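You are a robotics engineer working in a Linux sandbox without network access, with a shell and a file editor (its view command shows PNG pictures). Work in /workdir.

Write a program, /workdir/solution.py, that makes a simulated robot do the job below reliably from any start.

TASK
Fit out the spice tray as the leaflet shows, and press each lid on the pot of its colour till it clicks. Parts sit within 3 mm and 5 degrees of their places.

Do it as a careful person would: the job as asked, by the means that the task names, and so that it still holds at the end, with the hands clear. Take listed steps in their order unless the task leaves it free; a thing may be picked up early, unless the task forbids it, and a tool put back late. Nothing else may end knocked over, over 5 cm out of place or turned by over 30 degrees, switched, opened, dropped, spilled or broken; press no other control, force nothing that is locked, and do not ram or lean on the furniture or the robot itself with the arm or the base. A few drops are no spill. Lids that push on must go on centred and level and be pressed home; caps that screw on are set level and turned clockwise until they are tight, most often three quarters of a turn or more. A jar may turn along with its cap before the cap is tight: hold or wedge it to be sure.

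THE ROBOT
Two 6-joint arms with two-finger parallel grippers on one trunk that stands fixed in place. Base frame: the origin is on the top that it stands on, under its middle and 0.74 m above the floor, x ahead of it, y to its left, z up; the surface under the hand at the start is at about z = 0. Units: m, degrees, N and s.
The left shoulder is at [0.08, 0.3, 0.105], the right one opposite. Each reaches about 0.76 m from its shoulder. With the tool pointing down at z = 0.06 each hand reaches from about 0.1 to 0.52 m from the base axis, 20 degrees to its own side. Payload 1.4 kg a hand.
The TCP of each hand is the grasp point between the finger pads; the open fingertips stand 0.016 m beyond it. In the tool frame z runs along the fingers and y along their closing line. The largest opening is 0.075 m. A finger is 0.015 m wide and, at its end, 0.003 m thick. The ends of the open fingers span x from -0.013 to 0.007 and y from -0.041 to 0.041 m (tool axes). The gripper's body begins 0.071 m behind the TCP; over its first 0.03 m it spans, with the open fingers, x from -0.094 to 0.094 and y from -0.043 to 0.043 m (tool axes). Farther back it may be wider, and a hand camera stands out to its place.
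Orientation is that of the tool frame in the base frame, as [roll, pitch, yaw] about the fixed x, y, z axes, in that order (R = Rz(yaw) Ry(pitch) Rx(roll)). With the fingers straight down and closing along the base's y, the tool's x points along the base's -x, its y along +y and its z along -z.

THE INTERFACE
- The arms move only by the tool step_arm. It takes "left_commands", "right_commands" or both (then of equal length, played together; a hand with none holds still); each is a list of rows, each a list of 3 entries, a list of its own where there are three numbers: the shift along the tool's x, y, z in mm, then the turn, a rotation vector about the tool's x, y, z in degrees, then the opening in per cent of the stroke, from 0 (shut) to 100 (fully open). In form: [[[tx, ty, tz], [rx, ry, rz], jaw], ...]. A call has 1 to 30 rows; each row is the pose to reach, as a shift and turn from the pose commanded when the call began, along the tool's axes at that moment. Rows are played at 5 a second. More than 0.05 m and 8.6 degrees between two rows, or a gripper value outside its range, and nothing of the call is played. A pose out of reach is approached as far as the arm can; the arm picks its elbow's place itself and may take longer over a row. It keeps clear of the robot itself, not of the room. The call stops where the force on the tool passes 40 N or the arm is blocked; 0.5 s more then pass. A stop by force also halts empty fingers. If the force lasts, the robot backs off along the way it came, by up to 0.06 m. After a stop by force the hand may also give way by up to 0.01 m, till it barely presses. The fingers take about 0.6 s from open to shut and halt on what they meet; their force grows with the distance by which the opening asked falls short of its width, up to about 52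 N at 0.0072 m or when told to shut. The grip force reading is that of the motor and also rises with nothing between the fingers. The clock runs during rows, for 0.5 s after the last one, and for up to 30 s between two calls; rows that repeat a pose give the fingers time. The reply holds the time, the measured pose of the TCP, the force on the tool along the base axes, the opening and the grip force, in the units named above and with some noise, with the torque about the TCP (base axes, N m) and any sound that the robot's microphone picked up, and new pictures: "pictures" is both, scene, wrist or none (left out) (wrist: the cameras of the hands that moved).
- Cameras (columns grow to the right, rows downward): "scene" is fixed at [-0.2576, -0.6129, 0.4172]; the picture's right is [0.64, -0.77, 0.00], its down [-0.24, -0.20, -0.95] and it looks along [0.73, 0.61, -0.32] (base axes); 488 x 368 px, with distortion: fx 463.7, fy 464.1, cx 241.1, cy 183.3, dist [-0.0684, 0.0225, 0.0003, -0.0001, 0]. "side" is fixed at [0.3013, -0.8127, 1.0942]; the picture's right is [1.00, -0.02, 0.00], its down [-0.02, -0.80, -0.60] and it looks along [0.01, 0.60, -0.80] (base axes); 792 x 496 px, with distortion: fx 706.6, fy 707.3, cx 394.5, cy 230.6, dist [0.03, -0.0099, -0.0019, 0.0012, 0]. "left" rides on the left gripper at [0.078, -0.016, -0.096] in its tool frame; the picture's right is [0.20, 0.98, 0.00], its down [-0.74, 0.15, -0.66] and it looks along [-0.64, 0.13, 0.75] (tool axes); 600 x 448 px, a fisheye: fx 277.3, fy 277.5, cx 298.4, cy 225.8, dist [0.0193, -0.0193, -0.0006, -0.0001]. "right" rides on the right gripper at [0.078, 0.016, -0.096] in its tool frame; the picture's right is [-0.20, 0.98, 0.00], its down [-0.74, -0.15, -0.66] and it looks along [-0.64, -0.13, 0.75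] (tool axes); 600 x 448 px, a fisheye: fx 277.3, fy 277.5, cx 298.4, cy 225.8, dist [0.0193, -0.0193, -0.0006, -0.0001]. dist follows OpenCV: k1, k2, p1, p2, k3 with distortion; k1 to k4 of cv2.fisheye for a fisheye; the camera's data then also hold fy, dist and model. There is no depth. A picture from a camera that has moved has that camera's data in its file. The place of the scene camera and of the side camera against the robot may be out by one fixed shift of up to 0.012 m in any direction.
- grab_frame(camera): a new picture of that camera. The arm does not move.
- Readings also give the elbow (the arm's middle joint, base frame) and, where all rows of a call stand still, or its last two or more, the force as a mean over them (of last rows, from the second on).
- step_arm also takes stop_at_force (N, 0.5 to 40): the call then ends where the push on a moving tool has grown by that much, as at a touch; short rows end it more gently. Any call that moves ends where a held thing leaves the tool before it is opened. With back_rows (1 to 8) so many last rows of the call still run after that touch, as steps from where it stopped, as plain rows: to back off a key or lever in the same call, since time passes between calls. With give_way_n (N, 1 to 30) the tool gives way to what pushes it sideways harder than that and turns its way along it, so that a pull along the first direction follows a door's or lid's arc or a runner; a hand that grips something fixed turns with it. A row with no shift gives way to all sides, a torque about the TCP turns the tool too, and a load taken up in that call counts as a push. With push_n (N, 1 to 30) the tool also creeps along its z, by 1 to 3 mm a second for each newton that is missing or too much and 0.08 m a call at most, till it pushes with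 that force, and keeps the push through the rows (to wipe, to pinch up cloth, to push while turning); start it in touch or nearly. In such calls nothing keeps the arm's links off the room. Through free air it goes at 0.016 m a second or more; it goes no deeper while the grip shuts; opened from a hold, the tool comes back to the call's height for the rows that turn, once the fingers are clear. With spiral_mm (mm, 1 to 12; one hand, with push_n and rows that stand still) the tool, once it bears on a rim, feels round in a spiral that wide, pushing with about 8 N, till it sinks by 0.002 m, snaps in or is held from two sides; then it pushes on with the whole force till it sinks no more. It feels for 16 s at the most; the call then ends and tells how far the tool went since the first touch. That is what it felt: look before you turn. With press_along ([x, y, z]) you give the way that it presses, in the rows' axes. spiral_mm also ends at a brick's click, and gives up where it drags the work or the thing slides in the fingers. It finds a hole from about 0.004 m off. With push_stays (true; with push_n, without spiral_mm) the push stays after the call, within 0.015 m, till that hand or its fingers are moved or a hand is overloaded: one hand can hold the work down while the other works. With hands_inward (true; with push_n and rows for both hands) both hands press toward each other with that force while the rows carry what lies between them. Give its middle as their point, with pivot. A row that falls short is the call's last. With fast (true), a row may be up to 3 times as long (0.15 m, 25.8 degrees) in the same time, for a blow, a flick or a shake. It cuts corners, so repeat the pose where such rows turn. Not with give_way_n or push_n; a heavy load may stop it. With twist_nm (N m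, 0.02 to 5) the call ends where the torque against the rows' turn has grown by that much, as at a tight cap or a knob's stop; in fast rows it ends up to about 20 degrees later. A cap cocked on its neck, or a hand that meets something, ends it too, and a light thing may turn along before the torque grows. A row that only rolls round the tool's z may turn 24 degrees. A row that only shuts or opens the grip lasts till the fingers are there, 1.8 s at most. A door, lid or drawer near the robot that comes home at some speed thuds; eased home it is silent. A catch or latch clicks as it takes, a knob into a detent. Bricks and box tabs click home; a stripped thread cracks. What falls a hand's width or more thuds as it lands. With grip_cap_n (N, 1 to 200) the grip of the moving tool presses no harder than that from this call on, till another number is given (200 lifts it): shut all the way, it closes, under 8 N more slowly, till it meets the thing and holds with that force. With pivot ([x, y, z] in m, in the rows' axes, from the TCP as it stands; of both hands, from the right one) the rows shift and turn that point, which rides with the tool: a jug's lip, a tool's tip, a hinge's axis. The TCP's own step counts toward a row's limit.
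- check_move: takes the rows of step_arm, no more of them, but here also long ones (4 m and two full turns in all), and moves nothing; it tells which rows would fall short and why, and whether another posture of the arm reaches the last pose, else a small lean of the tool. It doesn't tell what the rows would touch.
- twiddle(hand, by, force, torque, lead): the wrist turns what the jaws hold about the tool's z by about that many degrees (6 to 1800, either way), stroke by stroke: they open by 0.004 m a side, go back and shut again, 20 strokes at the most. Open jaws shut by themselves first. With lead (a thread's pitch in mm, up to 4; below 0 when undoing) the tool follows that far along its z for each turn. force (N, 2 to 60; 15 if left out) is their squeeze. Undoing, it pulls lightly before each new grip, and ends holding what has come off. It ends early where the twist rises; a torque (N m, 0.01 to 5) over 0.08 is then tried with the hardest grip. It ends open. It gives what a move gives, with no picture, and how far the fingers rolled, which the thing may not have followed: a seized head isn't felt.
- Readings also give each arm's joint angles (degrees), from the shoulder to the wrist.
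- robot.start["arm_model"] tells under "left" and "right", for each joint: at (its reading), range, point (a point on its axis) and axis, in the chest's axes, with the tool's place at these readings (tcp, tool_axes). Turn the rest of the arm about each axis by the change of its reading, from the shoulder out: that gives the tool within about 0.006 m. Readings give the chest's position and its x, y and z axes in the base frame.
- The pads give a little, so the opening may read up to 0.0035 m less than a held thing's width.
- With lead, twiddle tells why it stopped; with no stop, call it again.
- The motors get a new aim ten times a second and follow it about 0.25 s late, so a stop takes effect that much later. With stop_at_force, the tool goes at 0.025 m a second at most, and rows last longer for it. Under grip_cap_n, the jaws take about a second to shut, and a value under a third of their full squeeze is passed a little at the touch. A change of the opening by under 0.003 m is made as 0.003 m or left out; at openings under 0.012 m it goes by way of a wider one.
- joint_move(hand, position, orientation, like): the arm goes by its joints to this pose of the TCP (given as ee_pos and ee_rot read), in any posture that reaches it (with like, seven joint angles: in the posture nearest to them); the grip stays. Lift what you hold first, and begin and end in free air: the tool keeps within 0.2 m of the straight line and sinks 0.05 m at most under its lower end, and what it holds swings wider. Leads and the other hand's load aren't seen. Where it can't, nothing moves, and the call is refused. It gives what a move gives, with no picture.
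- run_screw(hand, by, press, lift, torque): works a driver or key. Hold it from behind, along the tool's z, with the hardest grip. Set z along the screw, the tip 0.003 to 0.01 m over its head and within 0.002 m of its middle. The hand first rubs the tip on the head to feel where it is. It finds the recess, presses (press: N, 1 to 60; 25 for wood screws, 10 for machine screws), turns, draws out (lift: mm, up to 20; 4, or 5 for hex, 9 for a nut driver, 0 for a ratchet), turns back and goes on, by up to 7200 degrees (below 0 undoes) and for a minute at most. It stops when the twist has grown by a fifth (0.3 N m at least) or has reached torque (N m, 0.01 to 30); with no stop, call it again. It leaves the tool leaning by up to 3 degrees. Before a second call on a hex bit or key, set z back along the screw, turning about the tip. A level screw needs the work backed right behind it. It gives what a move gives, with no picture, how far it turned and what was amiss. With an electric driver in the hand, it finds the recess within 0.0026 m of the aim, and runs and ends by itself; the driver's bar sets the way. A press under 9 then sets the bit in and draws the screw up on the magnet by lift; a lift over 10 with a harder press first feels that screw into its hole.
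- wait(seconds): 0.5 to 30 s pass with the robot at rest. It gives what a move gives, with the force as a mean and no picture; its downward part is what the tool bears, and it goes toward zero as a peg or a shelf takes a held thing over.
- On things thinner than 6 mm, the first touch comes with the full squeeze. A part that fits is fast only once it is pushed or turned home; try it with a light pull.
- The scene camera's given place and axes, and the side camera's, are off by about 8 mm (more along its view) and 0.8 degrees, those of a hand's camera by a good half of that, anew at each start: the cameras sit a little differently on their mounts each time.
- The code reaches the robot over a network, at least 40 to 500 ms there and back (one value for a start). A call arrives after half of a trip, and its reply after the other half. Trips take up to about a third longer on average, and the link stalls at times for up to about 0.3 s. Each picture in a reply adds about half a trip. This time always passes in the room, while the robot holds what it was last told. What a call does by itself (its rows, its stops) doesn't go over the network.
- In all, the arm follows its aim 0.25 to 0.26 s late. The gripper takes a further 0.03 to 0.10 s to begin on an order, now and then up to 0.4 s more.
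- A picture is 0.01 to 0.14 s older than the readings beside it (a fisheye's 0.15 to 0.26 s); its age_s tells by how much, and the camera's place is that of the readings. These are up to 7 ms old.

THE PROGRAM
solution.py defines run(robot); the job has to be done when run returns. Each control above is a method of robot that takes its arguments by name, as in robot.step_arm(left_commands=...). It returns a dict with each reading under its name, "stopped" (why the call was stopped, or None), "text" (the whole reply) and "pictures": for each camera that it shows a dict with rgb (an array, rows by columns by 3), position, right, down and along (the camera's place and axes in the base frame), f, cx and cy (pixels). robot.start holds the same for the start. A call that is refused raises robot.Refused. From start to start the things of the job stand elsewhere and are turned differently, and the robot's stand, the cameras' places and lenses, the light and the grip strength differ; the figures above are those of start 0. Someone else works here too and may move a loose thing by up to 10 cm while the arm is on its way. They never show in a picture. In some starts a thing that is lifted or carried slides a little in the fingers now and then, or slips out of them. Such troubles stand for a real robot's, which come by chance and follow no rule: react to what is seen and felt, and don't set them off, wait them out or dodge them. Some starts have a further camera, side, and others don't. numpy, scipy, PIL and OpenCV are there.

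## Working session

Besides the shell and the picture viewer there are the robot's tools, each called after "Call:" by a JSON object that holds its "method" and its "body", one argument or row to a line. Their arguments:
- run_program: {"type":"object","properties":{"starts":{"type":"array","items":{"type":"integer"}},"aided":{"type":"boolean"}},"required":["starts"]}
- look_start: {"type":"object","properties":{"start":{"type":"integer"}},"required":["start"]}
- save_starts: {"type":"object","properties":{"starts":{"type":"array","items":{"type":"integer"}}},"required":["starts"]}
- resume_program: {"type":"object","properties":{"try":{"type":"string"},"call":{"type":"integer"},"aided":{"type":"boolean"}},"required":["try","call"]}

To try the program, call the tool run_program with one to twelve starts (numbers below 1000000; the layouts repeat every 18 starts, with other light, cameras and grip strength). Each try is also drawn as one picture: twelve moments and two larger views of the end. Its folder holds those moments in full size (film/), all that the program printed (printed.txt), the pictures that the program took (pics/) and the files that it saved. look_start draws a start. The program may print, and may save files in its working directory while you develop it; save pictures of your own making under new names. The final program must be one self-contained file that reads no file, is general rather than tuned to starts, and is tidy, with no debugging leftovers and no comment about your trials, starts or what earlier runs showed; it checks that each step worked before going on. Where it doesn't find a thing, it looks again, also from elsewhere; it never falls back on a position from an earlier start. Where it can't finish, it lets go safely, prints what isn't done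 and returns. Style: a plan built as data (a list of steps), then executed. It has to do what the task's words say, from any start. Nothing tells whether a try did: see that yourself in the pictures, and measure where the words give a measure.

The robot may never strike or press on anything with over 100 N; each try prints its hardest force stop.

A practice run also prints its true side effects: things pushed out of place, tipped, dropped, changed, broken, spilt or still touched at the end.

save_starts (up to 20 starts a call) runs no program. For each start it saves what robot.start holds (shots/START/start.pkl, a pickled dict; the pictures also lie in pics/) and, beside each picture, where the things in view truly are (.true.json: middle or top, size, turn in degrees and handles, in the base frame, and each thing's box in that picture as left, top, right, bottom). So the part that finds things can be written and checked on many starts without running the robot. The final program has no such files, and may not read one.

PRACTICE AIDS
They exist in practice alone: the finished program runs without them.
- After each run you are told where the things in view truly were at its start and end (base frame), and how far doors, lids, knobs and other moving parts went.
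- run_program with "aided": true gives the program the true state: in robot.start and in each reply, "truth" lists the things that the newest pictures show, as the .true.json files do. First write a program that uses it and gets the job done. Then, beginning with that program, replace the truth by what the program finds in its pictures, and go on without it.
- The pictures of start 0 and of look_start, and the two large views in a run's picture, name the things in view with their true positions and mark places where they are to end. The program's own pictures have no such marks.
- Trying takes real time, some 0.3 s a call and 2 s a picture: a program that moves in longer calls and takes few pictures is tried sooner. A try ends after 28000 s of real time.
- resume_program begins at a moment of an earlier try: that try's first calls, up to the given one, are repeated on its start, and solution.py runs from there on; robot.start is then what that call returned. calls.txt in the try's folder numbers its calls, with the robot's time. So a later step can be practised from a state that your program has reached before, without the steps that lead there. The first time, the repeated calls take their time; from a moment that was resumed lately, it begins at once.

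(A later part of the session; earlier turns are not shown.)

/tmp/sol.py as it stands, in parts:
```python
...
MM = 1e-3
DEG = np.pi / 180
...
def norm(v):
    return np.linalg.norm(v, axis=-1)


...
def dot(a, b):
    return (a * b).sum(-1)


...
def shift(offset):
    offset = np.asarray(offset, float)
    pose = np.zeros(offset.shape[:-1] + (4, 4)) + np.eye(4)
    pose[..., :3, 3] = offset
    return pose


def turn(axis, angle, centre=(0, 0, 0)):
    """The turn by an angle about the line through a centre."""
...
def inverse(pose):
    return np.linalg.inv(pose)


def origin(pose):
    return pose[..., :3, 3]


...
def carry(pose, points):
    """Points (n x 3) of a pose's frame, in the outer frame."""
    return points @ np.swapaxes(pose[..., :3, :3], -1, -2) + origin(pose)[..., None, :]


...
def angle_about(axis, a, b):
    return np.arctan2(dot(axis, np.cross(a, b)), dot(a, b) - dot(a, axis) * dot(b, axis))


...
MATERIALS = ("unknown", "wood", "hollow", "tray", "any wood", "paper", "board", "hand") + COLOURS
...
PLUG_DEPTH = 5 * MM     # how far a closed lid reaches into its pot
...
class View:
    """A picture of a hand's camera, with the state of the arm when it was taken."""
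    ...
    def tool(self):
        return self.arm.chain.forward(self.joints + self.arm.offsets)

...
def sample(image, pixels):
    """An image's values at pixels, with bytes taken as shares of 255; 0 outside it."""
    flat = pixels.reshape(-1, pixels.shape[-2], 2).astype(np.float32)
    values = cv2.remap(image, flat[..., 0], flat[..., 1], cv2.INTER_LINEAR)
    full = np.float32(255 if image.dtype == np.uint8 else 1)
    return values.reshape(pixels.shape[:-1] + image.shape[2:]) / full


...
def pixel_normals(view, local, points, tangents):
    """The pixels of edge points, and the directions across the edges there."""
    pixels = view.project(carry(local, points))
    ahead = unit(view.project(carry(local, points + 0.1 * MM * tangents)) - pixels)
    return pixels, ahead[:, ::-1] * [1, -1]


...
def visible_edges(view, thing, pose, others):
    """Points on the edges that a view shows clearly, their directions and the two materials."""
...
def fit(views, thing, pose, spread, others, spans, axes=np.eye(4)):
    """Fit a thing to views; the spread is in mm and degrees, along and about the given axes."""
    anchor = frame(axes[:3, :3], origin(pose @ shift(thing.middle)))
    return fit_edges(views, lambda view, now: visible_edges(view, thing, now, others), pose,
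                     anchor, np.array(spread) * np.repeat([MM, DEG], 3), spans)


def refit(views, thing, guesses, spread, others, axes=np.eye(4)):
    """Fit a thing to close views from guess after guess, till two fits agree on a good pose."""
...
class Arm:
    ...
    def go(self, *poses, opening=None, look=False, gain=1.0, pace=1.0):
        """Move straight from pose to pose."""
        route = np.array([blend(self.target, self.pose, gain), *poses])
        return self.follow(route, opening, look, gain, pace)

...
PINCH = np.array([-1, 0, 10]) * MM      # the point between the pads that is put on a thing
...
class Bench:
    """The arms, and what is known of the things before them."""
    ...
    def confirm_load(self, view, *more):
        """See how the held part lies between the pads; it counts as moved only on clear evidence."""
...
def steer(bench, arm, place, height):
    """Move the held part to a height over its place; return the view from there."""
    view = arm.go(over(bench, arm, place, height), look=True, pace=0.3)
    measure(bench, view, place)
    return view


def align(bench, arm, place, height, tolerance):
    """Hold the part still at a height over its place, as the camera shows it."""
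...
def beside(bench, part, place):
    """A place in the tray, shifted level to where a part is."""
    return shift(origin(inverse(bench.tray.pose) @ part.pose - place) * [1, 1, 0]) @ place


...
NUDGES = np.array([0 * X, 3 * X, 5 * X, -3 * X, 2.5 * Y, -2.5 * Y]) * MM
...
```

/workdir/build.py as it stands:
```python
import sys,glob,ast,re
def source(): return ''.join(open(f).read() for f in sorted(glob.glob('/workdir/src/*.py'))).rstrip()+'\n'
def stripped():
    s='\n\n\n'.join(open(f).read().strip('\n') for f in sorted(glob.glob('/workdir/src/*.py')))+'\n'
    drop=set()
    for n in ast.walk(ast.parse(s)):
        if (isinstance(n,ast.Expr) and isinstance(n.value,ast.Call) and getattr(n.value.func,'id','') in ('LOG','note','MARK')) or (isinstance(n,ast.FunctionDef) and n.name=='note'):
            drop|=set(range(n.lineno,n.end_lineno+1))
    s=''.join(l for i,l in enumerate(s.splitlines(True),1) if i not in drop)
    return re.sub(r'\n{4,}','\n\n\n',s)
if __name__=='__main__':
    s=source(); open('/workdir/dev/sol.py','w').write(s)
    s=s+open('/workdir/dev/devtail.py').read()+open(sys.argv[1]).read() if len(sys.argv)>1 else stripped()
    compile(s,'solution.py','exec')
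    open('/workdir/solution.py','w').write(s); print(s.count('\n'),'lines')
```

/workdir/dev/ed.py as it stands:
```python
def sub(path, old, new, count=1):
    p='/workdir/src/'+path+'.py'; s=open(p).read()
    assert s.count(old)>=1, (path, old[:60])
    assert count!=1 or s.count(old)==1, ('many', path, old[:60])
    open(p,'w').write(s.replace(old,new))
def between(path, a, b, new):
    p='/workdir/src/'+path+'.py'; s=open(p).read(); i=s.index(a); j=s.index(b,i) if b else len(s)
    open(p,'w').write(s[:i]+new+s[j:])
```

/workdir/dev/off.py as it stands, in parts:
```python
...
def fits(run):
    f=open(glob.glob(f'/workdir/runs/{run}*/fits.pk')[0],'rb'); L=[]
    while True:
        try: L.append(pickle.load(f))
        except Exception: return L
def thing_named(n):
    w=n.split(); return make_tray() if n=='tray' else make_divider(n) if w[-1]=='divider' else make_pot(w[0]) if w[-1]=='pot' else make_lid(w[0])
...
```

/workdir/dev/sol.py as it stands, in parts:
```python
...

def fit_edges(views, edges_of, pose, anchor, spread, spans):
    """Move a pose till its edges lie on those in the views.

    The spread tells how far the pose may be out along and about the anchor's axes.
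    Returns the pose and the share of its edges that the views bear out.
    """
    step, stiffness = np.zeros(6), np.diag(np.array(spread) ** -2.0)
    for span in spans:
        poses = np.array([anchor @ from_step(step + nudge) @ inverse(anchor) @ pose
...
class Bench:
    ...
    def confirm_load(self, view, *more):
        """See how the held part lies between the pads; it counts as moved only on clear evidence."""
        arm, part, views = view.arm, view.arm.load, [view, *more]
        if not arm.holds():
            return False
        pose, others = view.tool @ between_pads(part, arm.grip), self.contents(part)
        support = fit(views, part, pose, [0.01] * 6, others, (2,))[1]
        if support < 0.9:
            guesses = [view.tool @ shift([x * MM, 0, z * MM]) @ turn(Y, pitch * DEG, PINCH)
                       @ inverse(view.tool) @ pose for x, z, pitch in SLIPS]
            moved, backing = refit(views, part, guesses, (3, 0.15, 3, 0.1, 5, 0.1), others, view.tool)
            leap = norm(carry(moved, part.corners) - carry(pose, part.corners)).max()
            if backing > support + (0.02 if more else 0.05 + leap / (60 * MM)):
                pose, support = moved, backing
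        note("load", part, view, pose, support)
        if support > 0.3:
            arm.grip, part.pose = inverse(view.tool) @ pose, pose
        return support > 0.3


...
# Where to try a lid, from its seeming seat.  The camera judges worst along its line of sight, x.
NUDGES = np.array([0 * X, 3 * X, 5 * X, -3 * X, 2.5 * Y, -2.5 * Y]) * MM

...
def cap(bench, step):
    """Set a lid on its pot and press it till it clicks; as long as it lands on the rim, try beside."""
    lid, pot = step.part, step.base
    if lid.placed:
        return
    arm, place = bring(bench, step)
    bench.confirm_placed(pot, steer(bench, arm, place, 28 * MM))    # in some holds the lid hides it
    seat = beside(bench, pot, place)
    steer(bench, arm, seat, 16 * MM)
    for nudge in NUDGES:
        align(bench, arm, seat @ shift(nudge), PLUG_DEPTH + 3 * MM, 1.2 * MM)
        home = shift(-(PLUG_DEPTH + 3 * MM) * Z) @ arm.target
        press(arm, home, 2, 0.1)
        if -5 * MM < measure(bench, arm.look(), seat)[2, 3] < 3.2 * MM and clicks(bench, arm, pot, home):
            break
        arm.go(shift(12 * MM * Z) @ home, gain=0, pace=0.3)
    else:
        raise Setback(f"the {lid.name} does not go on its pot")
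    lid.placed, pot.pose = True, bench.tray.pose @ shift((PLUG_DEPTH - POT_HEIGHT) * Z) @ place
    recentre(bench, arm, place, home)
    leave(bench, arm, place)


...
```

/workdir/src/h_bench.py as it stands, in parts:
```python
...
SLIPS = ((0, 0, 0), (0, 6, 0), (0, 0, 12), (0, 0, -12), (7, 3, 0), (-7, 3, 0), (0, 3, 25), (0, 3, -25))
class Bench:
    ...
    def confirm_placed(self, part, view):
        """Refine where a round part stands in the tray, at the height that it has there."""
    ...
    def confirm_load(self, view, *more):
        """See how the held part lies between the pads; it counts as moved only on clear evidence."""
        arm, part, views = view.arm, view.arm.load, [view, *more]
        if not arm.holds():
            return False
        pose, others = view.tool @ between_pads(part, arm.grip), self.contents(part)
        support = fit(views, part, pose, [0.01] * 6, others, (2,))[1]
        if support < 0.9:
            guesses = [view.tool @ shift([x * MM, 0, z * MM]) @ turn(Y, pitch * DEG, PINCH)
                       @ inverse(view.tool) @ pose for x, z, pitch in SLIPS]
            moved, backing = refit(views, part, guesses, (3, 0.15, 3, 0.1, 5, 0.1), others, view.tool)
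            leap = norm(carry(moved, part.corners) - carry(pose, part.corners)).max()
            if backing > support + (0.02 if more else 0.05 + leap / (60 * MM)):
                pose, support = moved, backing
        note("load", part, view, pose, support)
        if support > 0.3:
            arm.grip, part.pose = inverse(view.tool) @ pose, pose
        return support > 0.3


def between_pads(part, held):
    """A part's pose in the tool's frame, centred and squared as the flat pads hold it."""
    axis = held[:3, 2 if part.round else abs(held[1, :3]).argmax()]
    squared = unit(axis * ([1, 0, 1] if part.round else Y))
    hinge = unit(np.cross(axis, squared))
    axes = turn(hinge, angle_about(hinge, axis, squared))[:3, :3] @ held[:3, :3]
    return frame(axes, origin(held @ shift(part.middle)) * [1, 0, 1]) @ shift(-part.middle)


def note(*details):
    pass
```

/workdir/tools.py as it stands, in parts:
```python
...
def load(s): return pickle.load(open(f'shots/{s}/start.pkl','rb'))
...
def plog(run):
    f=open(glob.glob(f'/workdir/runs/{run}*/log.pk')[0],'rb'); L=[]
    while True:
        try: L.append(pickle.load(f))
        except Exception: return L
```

```bash
cd /workdir && cat > dev/t_load.py <<'E'
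from off import *
import itertools
def seqs(run):
    """sequences of (view, logged pose, n) of a held round part"""
    F=fits(run); L=plog(run); ck=sorted(glob.glob(f'/workdir/runs/{run}*/ck_*')); bench=sol.__dict__['_U'](open(ck[0],'rb')).load()[1][0]
    cur=[];key=None
    for f in F+[(0,'confirm',None)]:
        if f[1]=='confirm' and cur: yield key,cur; cur=[]
        if f[1]=='load' and 'divider' not in f[2]:
            r=L[f[0]][2]; arm=[a for a in bench.arms if a.side==f[3]][0]; arm.reply=r; v=View(arm,r['pictures'][f[3]])
            key=f[2]; cur.append((v,inverse(f[5])@f[6],inverse(f[5])@f[7],f[0]))
def borne(v,part,g): return fit([v],part,v.tool@g,[.01]*6,[],(2,))[1]
def xzp(part,g,g0):
    d=origin(g@shift(part.middle))-origin(g0@shift(part.middle)); return np.r_[d[[0,2]]/MM, angle_about(Y,g0[:3,2],g[:3,2])/DEG]
if __name__=='__main__':
  for run in sys.argv[1].split(','):
    for name,S in seqs(run):
        part=thing_named(name); S[0][0].arm.load=part; g0=S[0][2]; ref=S[0][0]; out=[]
        for (pv,_,_,_),(v,before,after,n) in zip(S,S[1:]):
            leap=norm(carry(before,part.corners)-carry(after,part.corners)).max()
            if leap>1.2*MM:
                out.append('%s %s n%d leap %s  now old %.2f new %.2f | prev old %.2f new %.2f | first old %.2f new %.2f'%(run[4:],name,n,xzp(part,after,before).round(1),borne(v,part,before),borne(v,part,after),borne(pv,part,before),borne(pv,part,after),borne(ref,part,before),borne(ref,part,after)))
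        print(*out,sep='\n',end='\n' if out else '',flush=True)
E
cd dev; (python t_load.py 043_start113,043_start114,042_start104,042_start105,043_start116 > /tmp/a.txt &  python t_load.py 042_start107,042_start109,043_start115,043_start117,040_start53 > /tmp/b.txt; wait); cat /tmp/a.txt /tmp/b.txt | cut -c6-
```

```text
113 green pot n130 leap [ 0.9 -0.8  0.7]  now old 0.57 new 0.69 | prev old 0.67 new 0.60 | first old 0.67 new 0.60
113 blue pot n232 leap [-0.5  0.2 -1.7]  now old 0.57 new 0.83 | prev old 0.66 new 0.57 | first old 0.66 new 0.57
113 green lid n278 leap [ 1.1 -0.2 16.9]  now old 0.31 new 0.47 | prev old 0.51 new 0.53 | first old 0.75 new 0.27
113 green lid n281 leap [ -1.7  -0.1 -14.5]  now old 0.50 new 0.66 | prev old 0.47 new 0.32 | first old 0.27 new 0.55
113 green lid n285 leap [ 1.7 -0.1 14.1]  now old 0.38 new 0.49 | prev old 0.66 new 0.52 | first old 0.55 new 0.32
113 green lid n289 leap [ -1.1  -0.1 -15.6]  now old 0.35 new 0.80 | prev old 0.49 new 0.38 | first old 0.32 new 0.78
113 green lid n298 leap [-0.1 -0.2 -6.9]  now old 0.49 new 0.60 | prev old 0.50 new 0.63 | first old 0.80 new 0.59
113 green lid n327 leap [ 1.9 -2.2 -0.7]  now old 0.46 new 0.61 | prev old 0.60 new 0.52 | first old 0.57 new 0.05
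113 green lid n333 leap [-0.8  1.1  8.1]  now old 0.44 new 0.70 | prev old 0.67 new 0.53 | first old 0.07 new 0.58
113 green lid n367 leap [-0.8  1.3  0.8]  now old 0.56 new 0.72 | prev old 0.62 new 0.57 | first old 0.46 new 0.79
113 green lid n372 leap [ 1.7 -2.1 -5.7]  now old 0.43 new 0.62 | prev old 0.73 new 0.34 | first old 0.79 new 0.06
113 green lid n378 leap [-0.3 -0.3 -3.4]  now old 0.58 new 0.70 | prev old 0.57 new 0.50 | first old 0.06 new 0.10
113 green lid n393 leap [-0.6  0.7  2.1]  now old 0.62 new 0.69 | prev old 0.51 new 0.50 | first old 0.13 new 0.36
113 green lid n412 leap [0.9 0.  5.2]  now old 0.54 new 0.71 | prev old 0.68 new 0.42 | first old 0.34 new 0.20
113 green lid n414 leap [-0.1 -0.5 -6.6]  now old 0.45 new 0.56 | prev old 0.71 new 0.59 | first old 0.20 new 0.08
113 green lid n421 leap [-0.   0.5  6.2]  now old 0.50 new 0.61 | prev old 0.58 new 0.64 | first old 0.08 new 0.13
113 green lid n425 leap [-0.8 -0.2 -7.9]  now old 0.42 new 0.67 | prev old 0.61 new 0.45 | first old 0.13 new 0.32
113 green lid n429 leap [ 0.7 -1.4 -4.5]  now old 0.48 new 0.58 | prev old 0.67 new 0.49 | first old 0.32 new 0.13
113 green lid n437 leap [ 0.6  1.1 10.1]  now old 0.43 new 0.68 | prev old 0.43 new 0.38 | first old 0.17 new 0.04
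113 green lid n444 leap [-0.4 -0.2 -3.3]  now old 0.49 new 0.57 | prev old 0.34 new 0.42 | first old 0.11 new 0.05
113 green lid n450 leap [-2.2  3.3  6.7]  now old 0.24 new 0.67 | prev old 0.66 new 0.39 | first old 0.07 new 0.82
113 green lid n453 leap [ 1.5 -2.3  3.7]  now old 0.46 new 0.60 | prev old 0.67 new 0.51 | first old 0.82 new 0.53
113 green lid n458 leap [ 0.7  0.8 -4.5]  now old 0.34 new 0.70 | prev old 0.61 new 0.42 | first old 0.57 new 0.36
113 green lid n461 leap [-1.2  0.8 -3.2]  now old 0.39 new 0.61 | prev old 0.70 new 0.42 | first old 0.36 new 0.31
113 green lid n463 leap [-0.3 -0.7  3. ]  now old 0.49 new 0.74 | prev old 0.61 new 0.43 | first old 0.31 new 0.60
113 yellow lid n489 leap [ 0.7 -1.1 -1.3]  now old 0.64 new 0.82 | prev old 0.69 new 0.80 | first old 0.88 new 0.73
113 yellow lid n492 leap [ 0.2 -0.9  2. ]  now old 0.62 new 0.77 | prev old 0.72 new 0.60 | first old 0.72 new 0.71
113 yellow lid n494 leap [-0.4 -0.8  2.5]  now old 0.46 new 0.70 | prev old 0.77 new 0.44 | first old 0.71 new 0.28
113 red lid n510 leap [ 0.6 -1.  -1.3]  now old 0.69 new 0.78 | prev old 0.66 new 0.55 | first old 0.66 new 0.55
113 black lid n556 leap [ 1.4 -1.6 -0.3]  now old 0.53 new 0.62 | prev old 0.56 new 0.55 | first old 0.80 new 0.48
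113 black lid n560 leap [ 0.8 -0.7 -1.6]  now old 0.53 new 0.63 | prev old 0.62 new 0.52 | first old 0.48 new 0.37
113 black lid n562 leap [-2.2  2.3  1.4]  now old 0.42 new 0.65 | prev old 0.63 new 0.45 | first old 0.37 new 0.82
113 orange lid n583 leap [-0.2  0.3 -3.1]  now old 0.57 new 0.78 | prev old 0.87 new 0.69 | first old 0.87 new 0.69
113 orange lid n585 leap [ 0.7 -1.  -0.9]  now old 0.63 new 0.74 | prev old 0.70 new 0.69 | first old 0.80 new 0.62
114 red pot n163 leap [-0.1  0.3  1.7]  now old 0.60 new 0.68 | prev old 0.62 new 0.65 | first old 0.62 new 0.65
114 green lid n254 leap [-0.3  0.5  3.9]  now old 0.50 new 0.63 | prev old 0.52 new 0.54 | first old 0.52 new 0.54
114 green lid n256 leap [ 0.7 -0.9 -1.3]  now old 0.61 new 0.74 | prev old 0.59 new 0.49 | first old 0.55 new 0.58
114 green lid n260 leap [  1.7  -0.  -16.7]  now old 0.51 new 0.66 | prev old 0.74 new 0.33 | first old 0.58 new 0.29
114 green lid n263 leap [-1.1 -0.6 15.7]  now old 0.43 new 0.66 | prev old 0.66 new 0.63 | first old 0.29 new 0.45
114 yellow lid n300 leap [ 0.4 -1.1  0.2]  now old 0.60 new 0.66 | prev old 0.76 new 0.70 | first old 0.83 new 0.75
114 black lid n358 leap [ 1.1 -2.   0. ]  now old 0.53 new 0.64 | prev old 0.70 new 0.69 | first old 0.83 new 0.69
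114 orange lid n379 leap [ 0.9 -0.7 -4.5]  now old 0.57 new 0.71 | prev old 0.81 new 0.74 | first old 0.81 new 0.74
104 black pot n248 leap [ 0.6 -1.6 -1.6]  now old 0.64 new 0.78 | prev old 0.69 new 0.64 | first old 0.69 new 0.64
104 black pot n266 leap [ 0.8 -0.9  2.1]  now old 0.51 new 0.69 | prev old 0.73 new 0.62 | first old 0.73 new 0.62
104 blue pot n307 leap [-0.7  0.1 -1.5]  now old 0.58 new 0.71 | prev old 0.74 new 0.51 | first old 0.74 new 0.51
104 green lid n331 leap [ 0.9 -2.2 -0.2]  now old 0.48 new 0.67 | prev old 0.70 new 0.64 | first old 0.70 new 0.64
104 green lid n339 leap [ 0.5 -0.8  1. ]  now old 0.59 new 0.66 | prev old 0.77 new 0.76 | first old 0.64 new 0.59
104 green lid n343 leap [ 0.1  0.5 -2.7]  now old 0.45 new 0.65 | prev old 0.66 new 0.50 | first old 0.58 new 0.23
104 yellow lid n378 leap [-0.1 -0.2 -2.6]  now old 0.71 new 0.83 | prev old 0.77 new 0.80 | first old 0.77 new 0.80
104 red lid n413 leap [ 0.9 -1.3  0.8]  now old 0.63 new 0.73 | prev old 0.77 new 0.75 | first old 0.84 new 0.81
104 black lid n465 leap [-0.2 -0.3 -4.7]  now old 0.61 new 0.78 | prev old 0.72 new 0.56 | first old 0.84 new 0.61
104 black lid n471 leap [ 0.4 -0.8  2. ]  now old 0.55 new 0.74 | prev old 0.67 new 0.71 | first old 0.61 new 0.65
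104 orange lid n508 leap [-0.4  0.9 -2.1]  now old 0.52 new 0.70 | prev old 0.78 new 0.56 | first old 0.78 new 0.56
104 orange lid n544 leap [ 0.2 -0.7 -2.9]  now old 0.57 new 0.72 | prev old 0.66 new 0.58 | first old 0.80 new 0.64
104 orange lid n547 leap [-0.3 -0.8  7.4]  now old 0.46 new 0.65 | prev old 0.72 new 0.50 | first old 0.64 new 0.32
105 green pot n159 leap [ 0.9 -0.8  1.5]  now old 0.56 new 0.70 | prev old 0.69 new 0.59 | first old 0.69 new 0.59
105 red pot n202 leap [ 0.3 -0.2  2.2]  now old 0.57 new 0.65 | prev old 0.66 new 0.59 | first old 0.66 new 0.59
105 green lid n269 leap [ 0.  -0.4 -3.8]  now old 0.66 new 0.74 | prev old 0.88 new 0.78 | first old 0.88 new 0.78
105 green lid n270 leap [ 1.1 -1.   5.7]  now old 0.49 new 0.61 | prev old 0.74 new 0.70 | first old 0.78 new 0.79
105 green lid n291 leap [ 0.2 -0.3  4.2]  now old 0.65 new 0.68 | prev old 0.56 new 0.63 | first old 0.42 new 0.72
105 red lid n340 leap [ 0.8 -0.9  0. ]  now old 0.63 new 0.79 | prev old 0.82 new 0.78 | first old 0.93 new 0.81
105 red lid n345 leap [-0.2 -0.3 -2.3]  now old 0.63 new 0.80 | prev old 0.78 new 0.70 | first old 0.72 new 0.72
105 black lid n382 leap [ 1.3 -1.3 -0.2]  now old 0.53 new 0.63 | prev old 0.70 new 0.53 | first old 0.70 new 0.53
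105 black lid n423 leap [ 0.2  0.1 -9.3]  now old 0.49 new 0.61 | prev old 0.70 new 0.44 | first old 0.62 new 0.60
105 black lid n435 leap [-0.3 -1.   8.3]  now old 0.52 new 0.67 | prev old 0.77 new 0.74 | first old 0.40 new 0.55
105 black lid n437 leap [-0.7  0.6 -1.2]  now old 0.59 new 0.58 | prev old 0.67 new 0.71 | first old 0.55 new 0.62
105 blue lid n502 leap [ 0.5 -1.2  0.1]  now old 0.72 new 0.86 | prev old 0.77 new 0.82 | first old 0.67 new 0.78
116 yellow lid n286 leap [ 1.7 -1.4 -3.9]  now old 0.21 new 0.71 | prev old 0.74 new 0.34 | first old 0.74 new 0.34
116 yellow lid n295 leap [-0.7 -0.5  3.6]  now old 0.41 new 0.62 | prev old 0.68 new 0.42 | first old 0.34 new 0.49
116 red lid n314 leap [ 1.1 -1.2 -0.3]  now old 0.52 new 0.70 | prev old 0.59 new 0.63 | first old 0.73 new 0.64
116 black lid n406 leap [-0.3 -0.7  6.1]  now old 0.62 new 0.70 | prev old 0.69 new 0.76 | first old 0.94 new 0.79
116 orange lid n429 leap [ 0.7 -1.2 -1.4]  now old 0.56 new 0.81 | prev old 0.87 new 0.68 | first old 0.87 new 0.68
107 yellow pot n187 leap [-0.8  0.9 -0.3]  now old 0.65 new 0.83 | prev old 0.82 new 0.59 | first old 0.82 new 0.59
107 yellow pot n221 leap [ 1.1 -1.5  0.7]  now old 0.42 new 0.56 | prev old 0.54 new 0.40 | first old 0.54 new 0.40
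107 black pot n265 leap [-0.5  1.6  1.4]  now old 0.53 new 0.67 | prev old 0.80 new 0.53 | first old 0.80 new 0.53
107 orange pot n287 leap [ 0.5 -0.8 -0.8]  now old 0.57 new 0.67 | prev old 0.61 new 0.54 | first old 0.61 new 0.54
107 orange pot n305 leap [7.1 9.9 7.9]  now old 0.11 new 0.61 | prev old 0.62 new 0.14 | first old 0.62 new 0.14
107 blue pot n328 leap [1.7 8.  2.3]  now old 0.20 new 0.73 | prev old 0.69 new 0.16 | first old 0.69 new 0.16
107 blue pot n344 leap [ 1.  -1.1  1.4]  now old 0.44 new 0.53 | prev old 0.65 new 0.47 | first old 0.65 new 0.47
107 green lid n368 leap [-0.3 -0.2 -6.1]  now old 0.47 new 0.66 | prev old 0.63 new 0.69 | first old 0.58 new 0.36
107 green lid n377 leap [ 0.8 -0.6  7.5]  now old 0.50 new 0.63 | prev old 0.66 new 0.48 | first old 0.36 new 0.52
107 green lid n386 leap [ 0.9 -0.8 -8.7]  now old 0.44 new 0.75 | prev old 0.63 new 0.47 | first old 0.52 new 0.14
107 green lid n388 leap [-1.6  0.7  3. ]  now old 0.51 new 0.63 | prev old 0.75 new 0.47 | first old 0.14 new 0.59
107 yellow lid n407 leap [ 0.7 -0.8 -2.1]  now old 0.48 new 0.72 | prev old 0.81 new 0.66 | first old 0.81 new 0.66
107 red lid n441 leap [ 1.  -1.4 -0.2]  now old 0.66 new 0.82 | prev old 0.83 new 0.61 | first old 0.83 new 0.61
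107 black lid n472 leap [ 0.6 -0.1  3.6]  now old 0.32 new 0.57 | prev old 0.47 new 0.39 | first old 0.72 new 0.59
107 black lid n480 leap [ 1.7 -1.9 -9.8]  now old 0.38 new 0.56 | prev old 0.44 new 0.49 | first old 0.56 new 0.11
107 black lid n484 leap [-0.7 -0.2  7.5]  now old 0.37 new 0.64 | prev old 0.56 new 0.50 | first old 0.11 new 0.26
107 black lid n489 leap [-2.4  3.6  3.3]  now old 0.41 new 0.56 | prev old 0.64 new 0.45 | first old 0.26 new 0.51
107 black lid n491 leap [ 0.6 -0.8 -3.2]  now old 0.43 new 0.63 | prev old 0.56 new 0.42 | first old 0.51 new 0.75
107 orange lid n509 leap [-0.4  0.1 -3.4]  now old 0.58 new 0.74 | prev old 0.73 new 0.72 | first old 0.70 new 0.51
107 orange lid n512 leap [ 0.6 -1.1  0.8]  now old 0.68 new 0.75 | prev old 0.71 new 0.69 | first old 0.54 new 0.60
107 blue lid n549 leap [-0.6  0.6 -1.6]  now old 0.64 new 0.66 | prev old 0.74 new 0.68 | first old 0.74 new 0.68
107 blue lid n551 leap [ 0.9 -1.5  0.2]  now old 0.63 new 0.76 | prev old 0.77 new 0.71 | first old 0.59 new 0.55
109 green lid n419 leap [ 1.3 -1.8  1.2]  now old 0.63 new 0.77 | prev old 0.62 new 0.71 | first old 0.72 new 0.49
109 red lid n496 leap [-0.2  0.9 -2. ]  now old 0.46 new 0.59 | prev old 0.71 new 0.70 | first old 0.77 new 0.69
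109 red lid n497 leap [ 1.9 -2.2  0.5]  now old 0.51 new 0.59 | prev old 0.59 new 0.36 | first old 0.69 new 0.48
109 red lid n500 leap [-1.2  0.3  2.6]  now old 0.56 new 0.67 | prev old 0.59 new 0.52 | first old 0.48 new 0.73
109 black lid n536 leap [ 1.2 -1.1 10.2]  now old 0.36 new 0.51 | prev old 0.58 new 0.30 | first old 0.59 new 0.35
109 blue lid n613 leap [-0.2  0.2 -3.5]  now old 0.60 new 0.75 | prev old 0.79 new 0.59 | first old 0.79 new 0.59
109 blue lid n617 leap [ 1.1 -1.5  2.5]  now old 0.55 new 0.63 | prev old 0.55 new 0.57 | first old 0.57 new 0.54
115 green lid n264 leap [ 0.3 -0.6 -2.3]  now old 0.56 new 0.68 | prev old 0.62 new 0.52 | first old 0.68 new 0.63
115 red lid n318 leap [ 0.8 -0.8 -2.5]  now old 0.57 new 0.66 | prev old 0.67 new 0.54 | first old 0.77 new 0.59
115 black lid n350 leap [ 0.7 -1.1  0.6]  now old 0.64 new 0.73 | prev old 0.61 new 0.65 | first old 0.80 new 0.80
115 orange lid n437 leap [  1.8   0.5 -25.7]  now old 0.41 new 0.66 | prev old 0.84 new 0.35 | first old 0.80 new 0.41
115 orange lid n438 leap [-1.8 -1.1 15.6]  now old 0.44 new 0.63 | prev old 0.66 new 0.60 | first old 0.41 new 0.39
115 orange lid n449 leap [-0.2 -0.1  9.3]  now old 0.49 new 0.75 | prev old 0.73 new 0.71 | first old 0.46 new 0.42
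117 yellow pot n182 leap [ 0.8 -0.5  2.4]  now old 0.30 new 0.62 | prev old 0.66 new 0.38 | first old 0.66 new 0.38
117 red pot n201 leap [ 0.4 -0.1  2.4]  now old 0.53 new 0.64 | prev old 0.63 new 0.62 | first old 0.63 new 0.62
117 green lid n280 leap [ 0.1 -0.7 -3.7]  now old 0.55 new 0.64 | prev old 0.57 new 0.49 | first old 0.76 new 0.62
117 red lid n331 leap [ 0.4 -0.9 -0.8]  now old 0.62 new 0.76 | prev old 0.60 new 0.56 | first old 0.82 new 0.74
117 black lid n374 leap [ 1.4 -1.5  0.1]  now old 0.56 new 0.77 | prev old 0.86 new 0.68 | first old 0.86 new 0.68
117 blue lid n439 leap [ 0.1 -0.3 -2.7]  now old 0.61 new 0.74 | prev old 0.74 new 0.70 | first old 0.69 new 0.63
53 yellow pot n150 leap [-0.7  0.5  2. ]  now old 0.52 new 0.90 | prev old 0.90 new 0.55 | first old 0.90 new 0.55
53 yellow pot n185 leap [ 1.1 -1.3  0.6]  now old 0.41 new 0.58 | prev old 0.56 new 0.54 | first old 0.56 new 0.54
53 red pot n211 leap [ 0.5 -0.3  1.8]  now old 0.46 new 0.54 | prev old 0.46 new 0.52 | first old 0.60 new 0.57
53 black pot n229 leap [ 1.  -0.2  2.2]  now old 0.46 new 0.71 | prev old 0.70 new 0.46 | first old 0.70 new 0.46
53 orange pot n306 leap [ 1.  -1.1 -1.4]  now old 0.57 new 0.70 | prev old 0.65 new 0.61 | first old 0.65 new 0.61
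53 green lid n364 leap [ 0.8 -1.2 -7.8]  now old 0.41 new 0.66 | prev old 0.51 new 0.45 | first old 0.64 new 0.28
53 yellow lid n396 leap [ 0.3 -1.4  1. ]  now old 0.60 new 0.74 | prev old 0.94 new 0.64 | first old 0.94 new 0.64
53 red lid n425 leap [ 1.1 -1.5  2.6]  now old 0.60 new 0.73 | prev old 0.73 new 0.66 | first old 0.73 new 0.66
53 black lid n456 leap [ 0.9 -1.4  2.6]  now old 0.51 new 0.62 | prev old 0.76 new 0.73 | first old 0.76 new 0.73
53 black lid n460 leap [ 0.7 -0.   2.4]  now old 0.45 new 0.59 | prev old 0.48 new 0.50 | first old 0.73 new 0.38
53 orange lid n493 leap [-0.4  0.3 -2.6]  now old 0.58 new 0.69 | prev old 0.71 new 0.54 | first old 0.71 new 0.54
53 blue lid n527 leap [-1.3  1.8 -1.3]  now old 0.55 new 0.73 | prev old 0.71 new 0.62 | first old 0.71 new 0.62
53 blue lid n554 leap [ 1.1 -1.3  0.5]  now old 0.58 new 0.74 | prev old 0.87 new 0.68 | first old 0.87 new 0.68
53 blue lid n555 leap [-0.1  0.  -3.2]  now old 0.60 new 0.68 | prev old 0.74 new 0.56 | first old 0.68 new 0.58
53 blue lid n561 leap [ 2.  -1.1 -7.8]  now old 0.45 new 0.65 | prev old 0.61 new 0.48 | first old 0.70 new 0.20
53 blue lid n563 leap [  2.4   0.7 -21.9]  now old 0.49 new 0.71 | prev old 0.65 new 0.37 | first old 0.20 new 0.15
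```

```bash
cd /workdir && cat > dev/t_load2.py <<'E'
from t_load import *
def contrast(v,part,g,d=2.0):
    pose=v.tool@g; p,t,sides=visible_edges(v,part,pose,[]); px,ac=pixel_normals(v,inverse(v.pose)@pose,p,t)
    m=MATERIALS.index(part.colour); sg=1.*(sides[1]==m)-(sides[0]==m); lk=v.likeness[part.colour]
    return dot(sg,sample(lk,px+d*ac)-sample(lk,px-d*ac))/(abs(sg).sum()+1e-9)
def wide(v,part,g): return fit([v],part,v.tool@g,[.01]*6,[],(3.5,))[1]
for run in sys.argv[1].split(','):
    for name,S in seqs(run):
        part=thing_named(name); S[0][0].arm.load=part; g0=S[0][2]
        for (v,before,after,n) in S[1:]:
            leap=norm(carry(before,part.corners)-carry(after,part.corners)).max()
            if leap>2.4*MM:
                print('%s %s n%d from %s to %s edge %.2f %.2f | colour %.2f %.2f | wide %.2f %.2f'%(run[9:],name,n,xzp(part,before,g0).round(0),xzp(part,after,g0).round(0),borne(v,part,before),borne(v,part,after),contrast(v,part,before),contrast(v,part,after),wide(v,part,before),wide(v,part,after)),flush=True)
E
cd dev; (python t_load2.py 043_start113,043_start114,042_start104,042_start105,043_start116 > /tmp/a.txt &  python t_load2.py 042_start107,042_start109,043_start115,043_start117,040_start53 > /tmp/b.txt; wait); cat /tmp/a.txt /tmp/b.txt
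```

```text
113 green lid n278 from [ 1. -1. -0.] to [ 2. -1. 16.] edge 0.31 0.47 | colour 0.33 0.52 | wide 0.21 0.31
113 green lid n281 from [ 2. -1. 16.] to [-0. -1.  2.] edge 0.50 0.66 | colour 0.40 0.60 | wide 0.21 0.34
113 green lid n285 from [-0. -1.  2.] to [ 2. -1. 16.] edge 0.38 0.49 | colour 0.56 0.47 | wide 0.33 0.26
113 green lid n289 from [ 2. -1. 16.] to [ 1. -1.  0.] edge 0.35 0.80 | colour 0.36 0.31 | wide 0.21 0.08
113 green lid n298 from [ 1. -1.  0.] to [ 0. -1. -7.] edge 0.49 0.60 | colour 0.43 0.38 | wide 0.27 0.23
113 green lid n327 from [ 0. -1. -7.] to [ 2. -3. -7.] edge 0.46 0.61 | colour 0.29 0.14 | wide 0.12 0.12
113 green lid n333 from [ 2. -3. -7.] to [ 2. -2.  1.] edge 0.44 0.70 | colour 0.12 0.31 | wide 0.04 0.20
113 green lid n372 from [ 1. -1. -1.] to [ 2. -3. -6.] edge 0.43 0.62 | colour 0.30 0.10 | wide 0.18 0.07
113 green lid n412 from [ 1. -3. -8.] to [ 2. -3. -2.] edge 0.54 0.71 | colour 0.23 0.29 | wide 0.14 0.17
113 green lid n414 from [ 2. -3. -2.] to [ 2. -3. -9.] edge 0.45 0.56 | colour 0.13 0.13 | wide 0.12 0.10
113 green lid n421 from [ 2. -3. -9.] to [ 2. -3. -3.] edge 0.50 0.61 | colour 0.23 0.31 | wide 0.09 0.16
113 green lid n425 from [ 2. -3. -3.] to [  1.  -3. -11.] edge 0.42 0.67 | colour 0.18 0.15 | wide 0.15 0.06
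113 green lid n429 from [  1.  -3. -11.] to [  2.  -4. -15.] edge 0.48 0.58 | colour 0.21 0.21 | wide 0.11 0.07
113 green lid n437 from [  2.  -4. -15.] to [ 3. -3. -5.] edge 0.43 0.68 | colour 0.27 0.27 | wide 0.12 0.17
113 green lid n450 from [ 2. -4. -8.] to [ 0. -0. -2.] edge 0.24 0.67 | colour 0.05 0.44 | wide 0.00 0.29
113 green lid n453 from [ 0. -0. -2.] to [ 2. -3.  2.] edge 0.46 0.60 | colour 0.72 0.72 | wide 0.41 0.47
113 green lid n458 from [ 2. -3.  2.] to [ 2. -2. -2.] edge 0.34 0.70 | colour 0.65 0.48 | wide 0.27 0.25
113 green lid n461 from [ 2. -2. -2.] to [ 1. -1. -6.] edge 0.39 0.61 | colour 0.46 0.45 | wide 0.23 0.18
113 black lid n562 from [ 2. -2. -2.] to [-0.  0. -0.] edge 0.42 0.65 | colour 0.28 0.29 | wide 0.21 0.20
114 green lid n260 from [ 0. -0.  3.] to [  2.  -1. -14.] edge 0.51 0.66 | colour 0.21 0.09 | wide 0.10 0.04
114 green lid n263 from [  2.  -1. -14.] to [ 1. -1.  2.] edge 0.43 0.66 | colour 0.24 0.15 | wide 0.15 0.12
114 orange lid n379 from [-0.  0.  0.] to [ 1. -1. -5.] edge 0.57 0.71 | colour 0.69 0.73 | wide 0.30 0.34
104 black pot n248 from [-0. -0. -0.] to [ 1. -2. -2.] edge 0.64 0.78 | colour 0.72 0.74 | wide 0.75 0.82
104 green lid n331 from [-0. -0.  0.] to [ 1. -2. -0.] edge 0.48 0.67 | colour 0.63 0.57 | wide 0.36 0.36
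104 orange lid n547 from [ 0. -1. -5.] to [ 0. -2.  2.] edge 0.46 0.65 | colour 0.61 0.70 | wide 0.41 0.40
105 green lid n270 from [ 0. -0. -4.] to [ 1. -1.  2.] edge 0.49 0.61 | colour 0.62 0.76 | wide 0.41 0.50
105 black lid n423 from [ 1. -1. -0.] to [ 1. -1. -9.] edge 0.49 0.61 | colour 0.41 0.41 | wide 0.27 0.29
105 black lid n435 from [ 2. -0. -9.] to [ 1. -1. -0.] edge 0.52 0.67 | colour 0.33 0.40 | wide 0.32 0.26
116 yellow lid n286 from [0. 0. 0.] to [ 2. -1. -4.] edge 0.21 0.71 | colour 0.51 0.71 | wide 0.27 0.42
116 black lid n406 from [ 1. -1. -0.] to [ 0. -1.  6.] edge 0.62 0.70 | colour 0.06 0.09 | wide 0.12 0.09
107 orange pot n305 from [ 0.  0. -0.] to [ 7. 10.  8.] edge 0.11 0.61 | colour 0.04 0.42 | wide 0.08 0.47
107 blue pot n328 from [0. 0. 0.] to [2. 8. 2.] edge 0.20 0.73 | colour 0.05 0.88 | wide 0.09 0.41
107 green lid n368 from [ 1. -1.  0.] to [ 1. -1. -6.] edge 0.47 0.66 | colour 0.63 0.57 | wide 0.42 0.27
107 green lid n377 from [ 1. -1. -6.] to [ 1. -1.  2.] edge 0.50 0.63 | colour 0.30 0.60 | wide 0.10 0.34
107 green lid n386 from [ 1. -1.  2.] to [ 2. -2. -7.] edge 0.44 0.75 | colour 0.56 0.28 | wide 0.32 0.10
107 green lid n388 from [ 2. -2. -7.] to [ 1. -2. -4.] edge 0.51 0.63 | colour 0.27 0.46 | wide 0.16 0.19
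107 black lid n480 from [ 1. -1.  3.] to [ 3. -2. -7.] edge 0.38 0.56 | colour 0.18 0.15 | wide 0.17 0.13
107 black lid n484 from [ 3. -2. -7.] to [ 2. -3.  0.] edge 0.37 0.64 | colour 0.25 0.29 | wide 0.13 0.26
107 black lid n489 from [ 2. -3.  0.] to [-1.  1.  3.] edge 0.41 0.56 | colour 0.23 0.26 | wide 0.21 0.19
109 green lid n419 from [0. 0. 0.] to [ 1. -2.  1.] edge 0.63 0.77 | colour 0.56 0.51 | wide 0.44 0.38
109 red lid n497 from [-0.  1. -2.] to [ 2. -1. -2.] edge 0.51 0.59 | colour 0.69 0.55 | wide 0.49 0.39
109 black lid n536 from [-0. -0. -0.] to [ 1. -1. 10.] edge 0.36 0.51 | colour 0.00 0.28 | wide 0.03 0.20
109 blue lid n617 from [-0.  0. -3.] to [ 1. -1. -1.] edge 0.55 0.63 | colour 0.87 0.84 | wide 0.64 0.65
115 orange lid n437 from [-0.  0. -0.] to [  2.   1. -26.] edge 0.41 0.66 | colour 0.36 0.16 | wide 0.23 0.21
115 orange lid n438 from [  2.   1. -26.] to [ -0.  -0. -10.] edge 0.44 0.63 | colour 0.28 0.29 | wide 0.13 0.24
115 orange lid n449 from [ -0.  -0. -10.] to [-0. -0. -1.] edge 0.49 0.75 | colour 0.25 0.23 | wide 0.18 0.21
53 green lid n364 from [ 0. -0.  1.] to [ 1. -1. -7.] edge 0.41 0.66 | colour 0.63 0.39 | wide 0.42 0.17
53 red lid n425 from [0. 0. 0.] to [ 1. -2.  3.] edge 0.60 0.73 | colour 0.91 0.93 | wide 0.63 0.75
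53 black lid n456 from [-0. -0. -0.] to [ 1. -1.  3.] edge 0.51 0.62 | colour 0.37 0.35 | wide 0.31 0.25
53 blue lid n527 from [0. 0. 0.] to [-1.  2. -1.] edge 0.55 0.73 | colour 0.73 0.74 | wide 0.44 0.51
53 blue lid n561 from [ 0. -1. -0.] to [ 2. -2. -8.] edge 0.45 0.65 | colour 0.91 0.50 | wide 0.66 0.34
53 blue lid n563 from [ 2. -2. -8.] to [  5.  -1. -30.] edge 0.49 0.71 | colour 0.44 0.12 | wide 0.29 0.26
```

```bash
cd /workdir && rm -rf src_bak11 && cp -r src src_bak11 && cat > /tmp/e.py <<'E'
import sys; sys.path.insert(0,'/workdir/dev')
from ed import *
sub('c_vision','''def fit_edges(views''','''def outline_contrast(view, thing, pose, others):
    """How much more a view shows of a thing's colour just inside its outline than just outside."""
    points, tangents, sides = visible_edges(view, thing, pose, others)
    inward = np.diff(1.0 * (sides == MATERIALS.index(thing.colour)), axis=0)[0]
    if not inward.any():
        return 0.0
    pixels, across = pixel_normals(view, inverse(view.pose) @ pose, points, tangents)
    ahead, behind = sample(view.likeness[thing.colour], np.array([pixels + 2 * across, pixels - 2 * across]))
    return inward @ (ahead - behind) / abs(inward).sum()


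def fit_edges(views''')
sub('h_bench','''            if backing > support + (0.02 if more else 0.05 + leap / (60 * MM)):
''','''            before, after = (outline_contrast(view, part, option, others) for option in (pose, moved))
            doubt = 0.02 if more else 0.05 + min(leap / (40 * MM), 0.25) + max(before - after, 0)
            if backing > support + doubt:
''')
E
python /tmp/e.py; cat > dev/t_load3.py <<'E'
from t_load import *
class B:
    def contents(s,*a): return []
for run in sys.argv[1].split(','):
    for name,S in seqs(run):
        if 'lid' not in name and run!='042_start107': continue
        part=thing_named(name); arm=S[0][0].arm; arm.load=part; g0=S[0][2]; arm.grip=g0; arm.holds=lambda:True; T=[];O=[];ok=[]
        for (v,before,after,n) in S[1:]:
            ok.append(Bench.confirm_load(B(),v)); T.append(xzp(part,arm.grip,g0)); O.append(xzp(part,after,g0))
        if T and (abs(np.array(T+O)).max(0)>[2,2.5,4]).any() or not all(ok):
            f=lambda A:' '.join('%.0f,%.0f,%.0f'%tuple(a) for i,a in enumerate(A) if i==0 or abs(a-A[i-1]).max()>.8)
            print(run[9:],name,'unseen',ok.count(False),'/',len(ok),'\n   old',f(O)[:200],'\n   new',f(T),flush=True)
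E
cd dev; (python t_load3.py 043_start113,043_start114,042_start104,042_start105,043_start116 > /tmp/a.txt &  python t_load3.py 042_start107,042_start109,043_start115,043_start117,040_start53 > /tmp/b.txt; wait); cat /tmp/a.txt /tmp/b.txt
```

```text
113 green lid unseen 0 / 56 
   old 1,-1,-0 2,-1,16 -0,-1,2 2,-1,16 1,-1,0 0,-1,-7 2,-3,-7 2,-2,1 1,-2,-2 1,-1,-1 2,-3,-6 2,-3,-10 1,-3,-8 2,-3,-2 2,-3,-9 2,-3,-3 1,-3,-11 2,-4,-15 3,-3,-5 2,-4,-8 0,-0,-2 2,-3,2 2,-2,-2 1,-1,-6 1,-2,-3 
   new 0,0,-0 2,-1,16 1,-1,0 1,-1,-2 0,-1,-3 0,-1,-1 2,-3,-2 1,-2,-0 1,-1,-5 2,-3,-2 2,-3,-9 2,-3,-3 1,-3,-11 1,-2,-0 2,-3,-2 1,-1,-1 1,-1,1
113 yellow lid unseen 0 / 5 
   old -0,-0,-0 1,-1,-1 1,-2,1 1,-3,3 
   new -0,-0,-0 1,-1,-1 1,-2,1 1,-3,3
113 black lid unseen 0 / 6 
   old -0,0,0 1,-2,-0 2,-2,-2 -0,0,-0 
   new -0,0,0 1,-2,-0 2,-2,-2 0,-0,-0
113 orange lid unseen 0 / 6 
   old -0,0,-3 0,-1,-4 -0,-1,-3 
   new -0,0,-3 0,-1,-4 -0,-1,-3
114 green lid unseen 0 / 8 
   old -0,0,4 0,-0,3 2,-1,-14 1,-1,2 1,-1,3 
   new -0,0,4 -0,-2,11 0,-2,9
114 orange lid unseen 0 / 5 
   old 1,-1,-5 
   new 1,-1,-5
104 green lid unseen 0 / 6 
   old 1,-2,-0 1,-2,-2 1,-3,-1 1,-3,-3 
   new 1,-2,-0
104 black lid unseen 0 / 8 
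   old -0,0,-0 -0,-0,-5 0,-1,-3 1,-1,-5 
   new -0,0,-0 -0,-0,-5 0,-1,-3
104 orange lid unseen 0 / 5 
   old 0,-0,-2 0,-1,-5 0,-2,2 
   new 0,-0,-2 0,-2,3
105 black lid unseen 0 / 23 
   old 1,-1,-0 1,-1,-9 1,-1,-0 1,-1,-2 
   new 1,-1,-0 1,-1,-1
116 black lid unseen 0 / 5 
   old -0,0,-0 0,-1,6 
   new -0,0,-0
107 orange pot unseen 0 / 3 
   old 7,10,8 
   new 7,10,8
107 blue pot unseen 0 / 1 
   old 2,8,2 
   new 2,8,2
107 green lid unseen 0 / 6 
   old 1,-1,0 1,-1,-6 1,-1,2 2,-2,-7 1,-2,-4 
   new 1,-1,0 1,-1,-6 1,-1,2 0,-1,-5
107 yellow lid unseen 0 / 6 
   old 1,-1,-2 1,-1,-3 2,-2,-4 
   new 1,-1,-2 1,-1,-3 2,-2,-4
107 black lid unseen 0 / 8 
   old 0,0,0 0,-0,-1 1,-1,3 3,-2,-7 2,-3,0 -1,1,3 -0,0,0 
   new 0,0,0 0,-0,-1 1,-1,3 1,-2,-1 1,-2,1
109 green lid unseen 1 / 5 
   old -0,0,0 1,-2,1 2,-2,0 
   new -0,0,0
109 black lid unseen 0 / 5 
   old 0,0,0 1,-1,10 
   new 0,0,0 -1,2,5
115 orange lid unseen 0 / 17 
   old -0,0,-0 2,1,-26 -0,-0,-10 -0,-0,-1 -1,-1,-2 
   new -0,0,-0 -1,0,-1
53 green lid unseen 0 / 7 
   old 0,0,-0 1,-1,-7 
   new 0,-0,0
53 black lid unseen 0 / 7 
   old 1,-1,3 2,-1,5 1,-1,4 
   new 1,-1,3 2,-1,5
53 orange lid unseen 0 / 6 
   old -0,0,-3 -0,0,-4 -0,-1,-3 0,-1,-2 
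   new -0,0,-3 -1,-0,-5
53 blue lid unseen 0 / 6 
   old 1,-1,0 1,-1,-3 1,-1,-1 0,-1,-0 2,-2,-8 5,-1,-30 
   new 1,-1,0 1,-2,1
```

```bash
cd /workdir && cat > /tmp/e.py <<'E'
import sys; sys.path.insert(0,'/workdir/dev')
from ed import *
between('h_bench','''        support = fit(views, part, pose, [0.01] * 6, others, (2,))[1]
''','''def between_pads''','''        support = backing = fit(views, part, pose, [0.01] * 6, others, (2,))[1]
        if support < 0.9:
            guesses = [view.tool @ shift([x * MM, 0, z * MM]) @ turn(Y, pitch * DEG, PINCH)
                       @ inverse(view.tool) @ pose for x, z, pitch in SLIPS]
            moved, backing = refit(views, part, guesses, (3, 0.15, 3, 0.1, 5, 0.1), others, view.tool)
            leap = norm(carry(moved, part.corners) - carry(pose, part.corners)).max()
            before, after = (outline_contrast(view, part, option, others) for option in (pose, moved))
            doubt = 0.02 if more else 0.05 + min(leap / (40 * MM), 0.25) + max(before - after, 0)
            if backing > support + doubt:
                pose, support = moved, backing
        note("load", part, view, pose, support, backing)
        there = support + min(support, backing) > 0.6 or support > 0.2 and backing > 0.4
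        if there:
            arm.grip, part.pose = inverse(view.tool) @ pose, pose
        return there


''')
sub('h_bench','''there = support + min(support, backing) > 0.6 or support > 0.2 and backing > 0.4''','''there = support > (0.2 if backing > 0.4 else 0.3)''')
sub('i_skills','''NUDGES = np.array([0 * X, 3 * X, 5 * X, -3 * X, 2.5 * Y, -2.5 * Y]) * MM''','''NUDGES = np.array([(0.5, 0, 0), (3, 0, 0), (1.5, 2, 0), (1.5, -2, 0), (-2.5, 0, 0), (5, 0, 0)]) * MM
ASIDE = shift(15 * MM * X)      # where a held lid leaves the camera a view of its pot''')
sub('i_skills','''    bench.confirm_placed(pot, steer(bench, arm, place, 28 * MM))    # in some holds the lid hides it
    seat = beside(bench, pot, place)
    steer(bench, arm, seat, 16 * MM)
    for nudge in NUDGES:
        align(bench, arm, seat @ shift(nudge), PLUG_DEPTH + 3 * MM, 1.2 * MM)
''','''    for nudge in NUDGES:
        bench.confirm_placed(pot, steer(bench, arm, place @ ASIDE, 30 * MM))
        seat = beside(bench, pot, place) @ shift(nudge)
        steer(bench, arm, seat, 16 * MM)
        align(bench, arm, seat, PLUG_DEPTH + 3 * MM, 1.2 * MM)
''')
sub('i_skills','''        arm.go(shift(12 * MM * Z) @ home, gain=0, pace=0.3)
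    else:''','''        arm.go(shift(16 * MM * Z) @ home, gain=0, pace=0.3)
    else:''')
E
python /tmp/e.py; sed -n '/def confirm_load/,/^def note/p' src/h_bench.py; python dev/lint.py 108; python build.py dev/x_full.py
```

```text
    def confirm_load(self, view, *more):
        """See how the held part lies between the pads; it counts as moved only on clear evidence."""
        arm, part, views = view.arm, view.arm.load, [view, *more]
        if not arm.holds():
            return False
        pose, others = view.tool @ between_pads(part, arm.grip), self.contents(part)
        support = backing = fit(views, part, pose, [0.01] * 6, others, (2,))[1]
        if support < 0.9:
            guesses = [view.tool @ shift([x * MM, 0, z * MM]) @ turn(Y, pitch * DEG, PINCH)
                       @ inverse(view.tool) @ pose for x, z, pitch in SLIPS]
            moved, backing = refit(views, part, guesses, (3, 0.15, 3, 0.1, 5, 0.1), others, view.tool)
            leap = norm(carry(moved, part.corners) - carry(pose, part.corners)).max()
            before, after = (outline_contrast(view, part, option, others) for option in (pose, moved))
            doubt = 0.02 if more else 0.05 + min(leap / (40 * MM), 0.25) + max(before - after, 0)
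            if backing > support + doubt:
                pose, support = moved, backing
        note("load", part, view, pose, support, backing)
        there = support > (0.2 if backing > 0.4 else 0.3)
        if there:
            arm.grip, part.pose = inverse(view.tool) @ pose, pose
        return there


def between_pads(part, held):
    """A part's pose in the tool's frame, centred and squared as the flat pads hold it."""
    axis = held[:3, 2 if part.round else abs(held[1, :3]).argmax()]
    squared = unit(axis * ([1, 0, 1] if part.round else Y))
    hinge = unit(np.cross(axis, squared))
    axes = turn(hinge, angle_about(hinge, axis, squared))[:3, :3] @ held[:3, :3]
    return frame(axes, origin(held @ shift(part.middle)) * [1, 0, 1]) @ shift(-part.middle)


def note(*details):
unused top: set()
unused methods/attrs: set() set()
unused in edges {'eye'}
610 109 ahead, behind = sample(view.likeness[thing.colour], np.array([pixels +
2224 lines
2348 lines
```

```bash
cd /workdir && cat > /tmp/e.py <<'E'
import sys; sys.path.insert(0,'/workdir/dev')
from ed import *
sub('c_vision','''    ahead, behind = sample(view.likeness[thing.colour], np.array([pixels + 2 * across, pixels - 2 * across]))
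''','''    ahead, behind = (sample(view.likeness[thing.colour], pixels + k * across) for k in (2, -2))
''')
E
python /tmp/e.py; python dev/lint.py 108; python build.py dev/x_full.py; df -h /workdir | tail -1; du -sh runs
```

```text
unused top: set()
unused methods/attrs: set() set()
unused in edges {'eye'}
2224 lines
2348 lines
/dev/vda        252G   21G   61G  26% /
19G	runs
```

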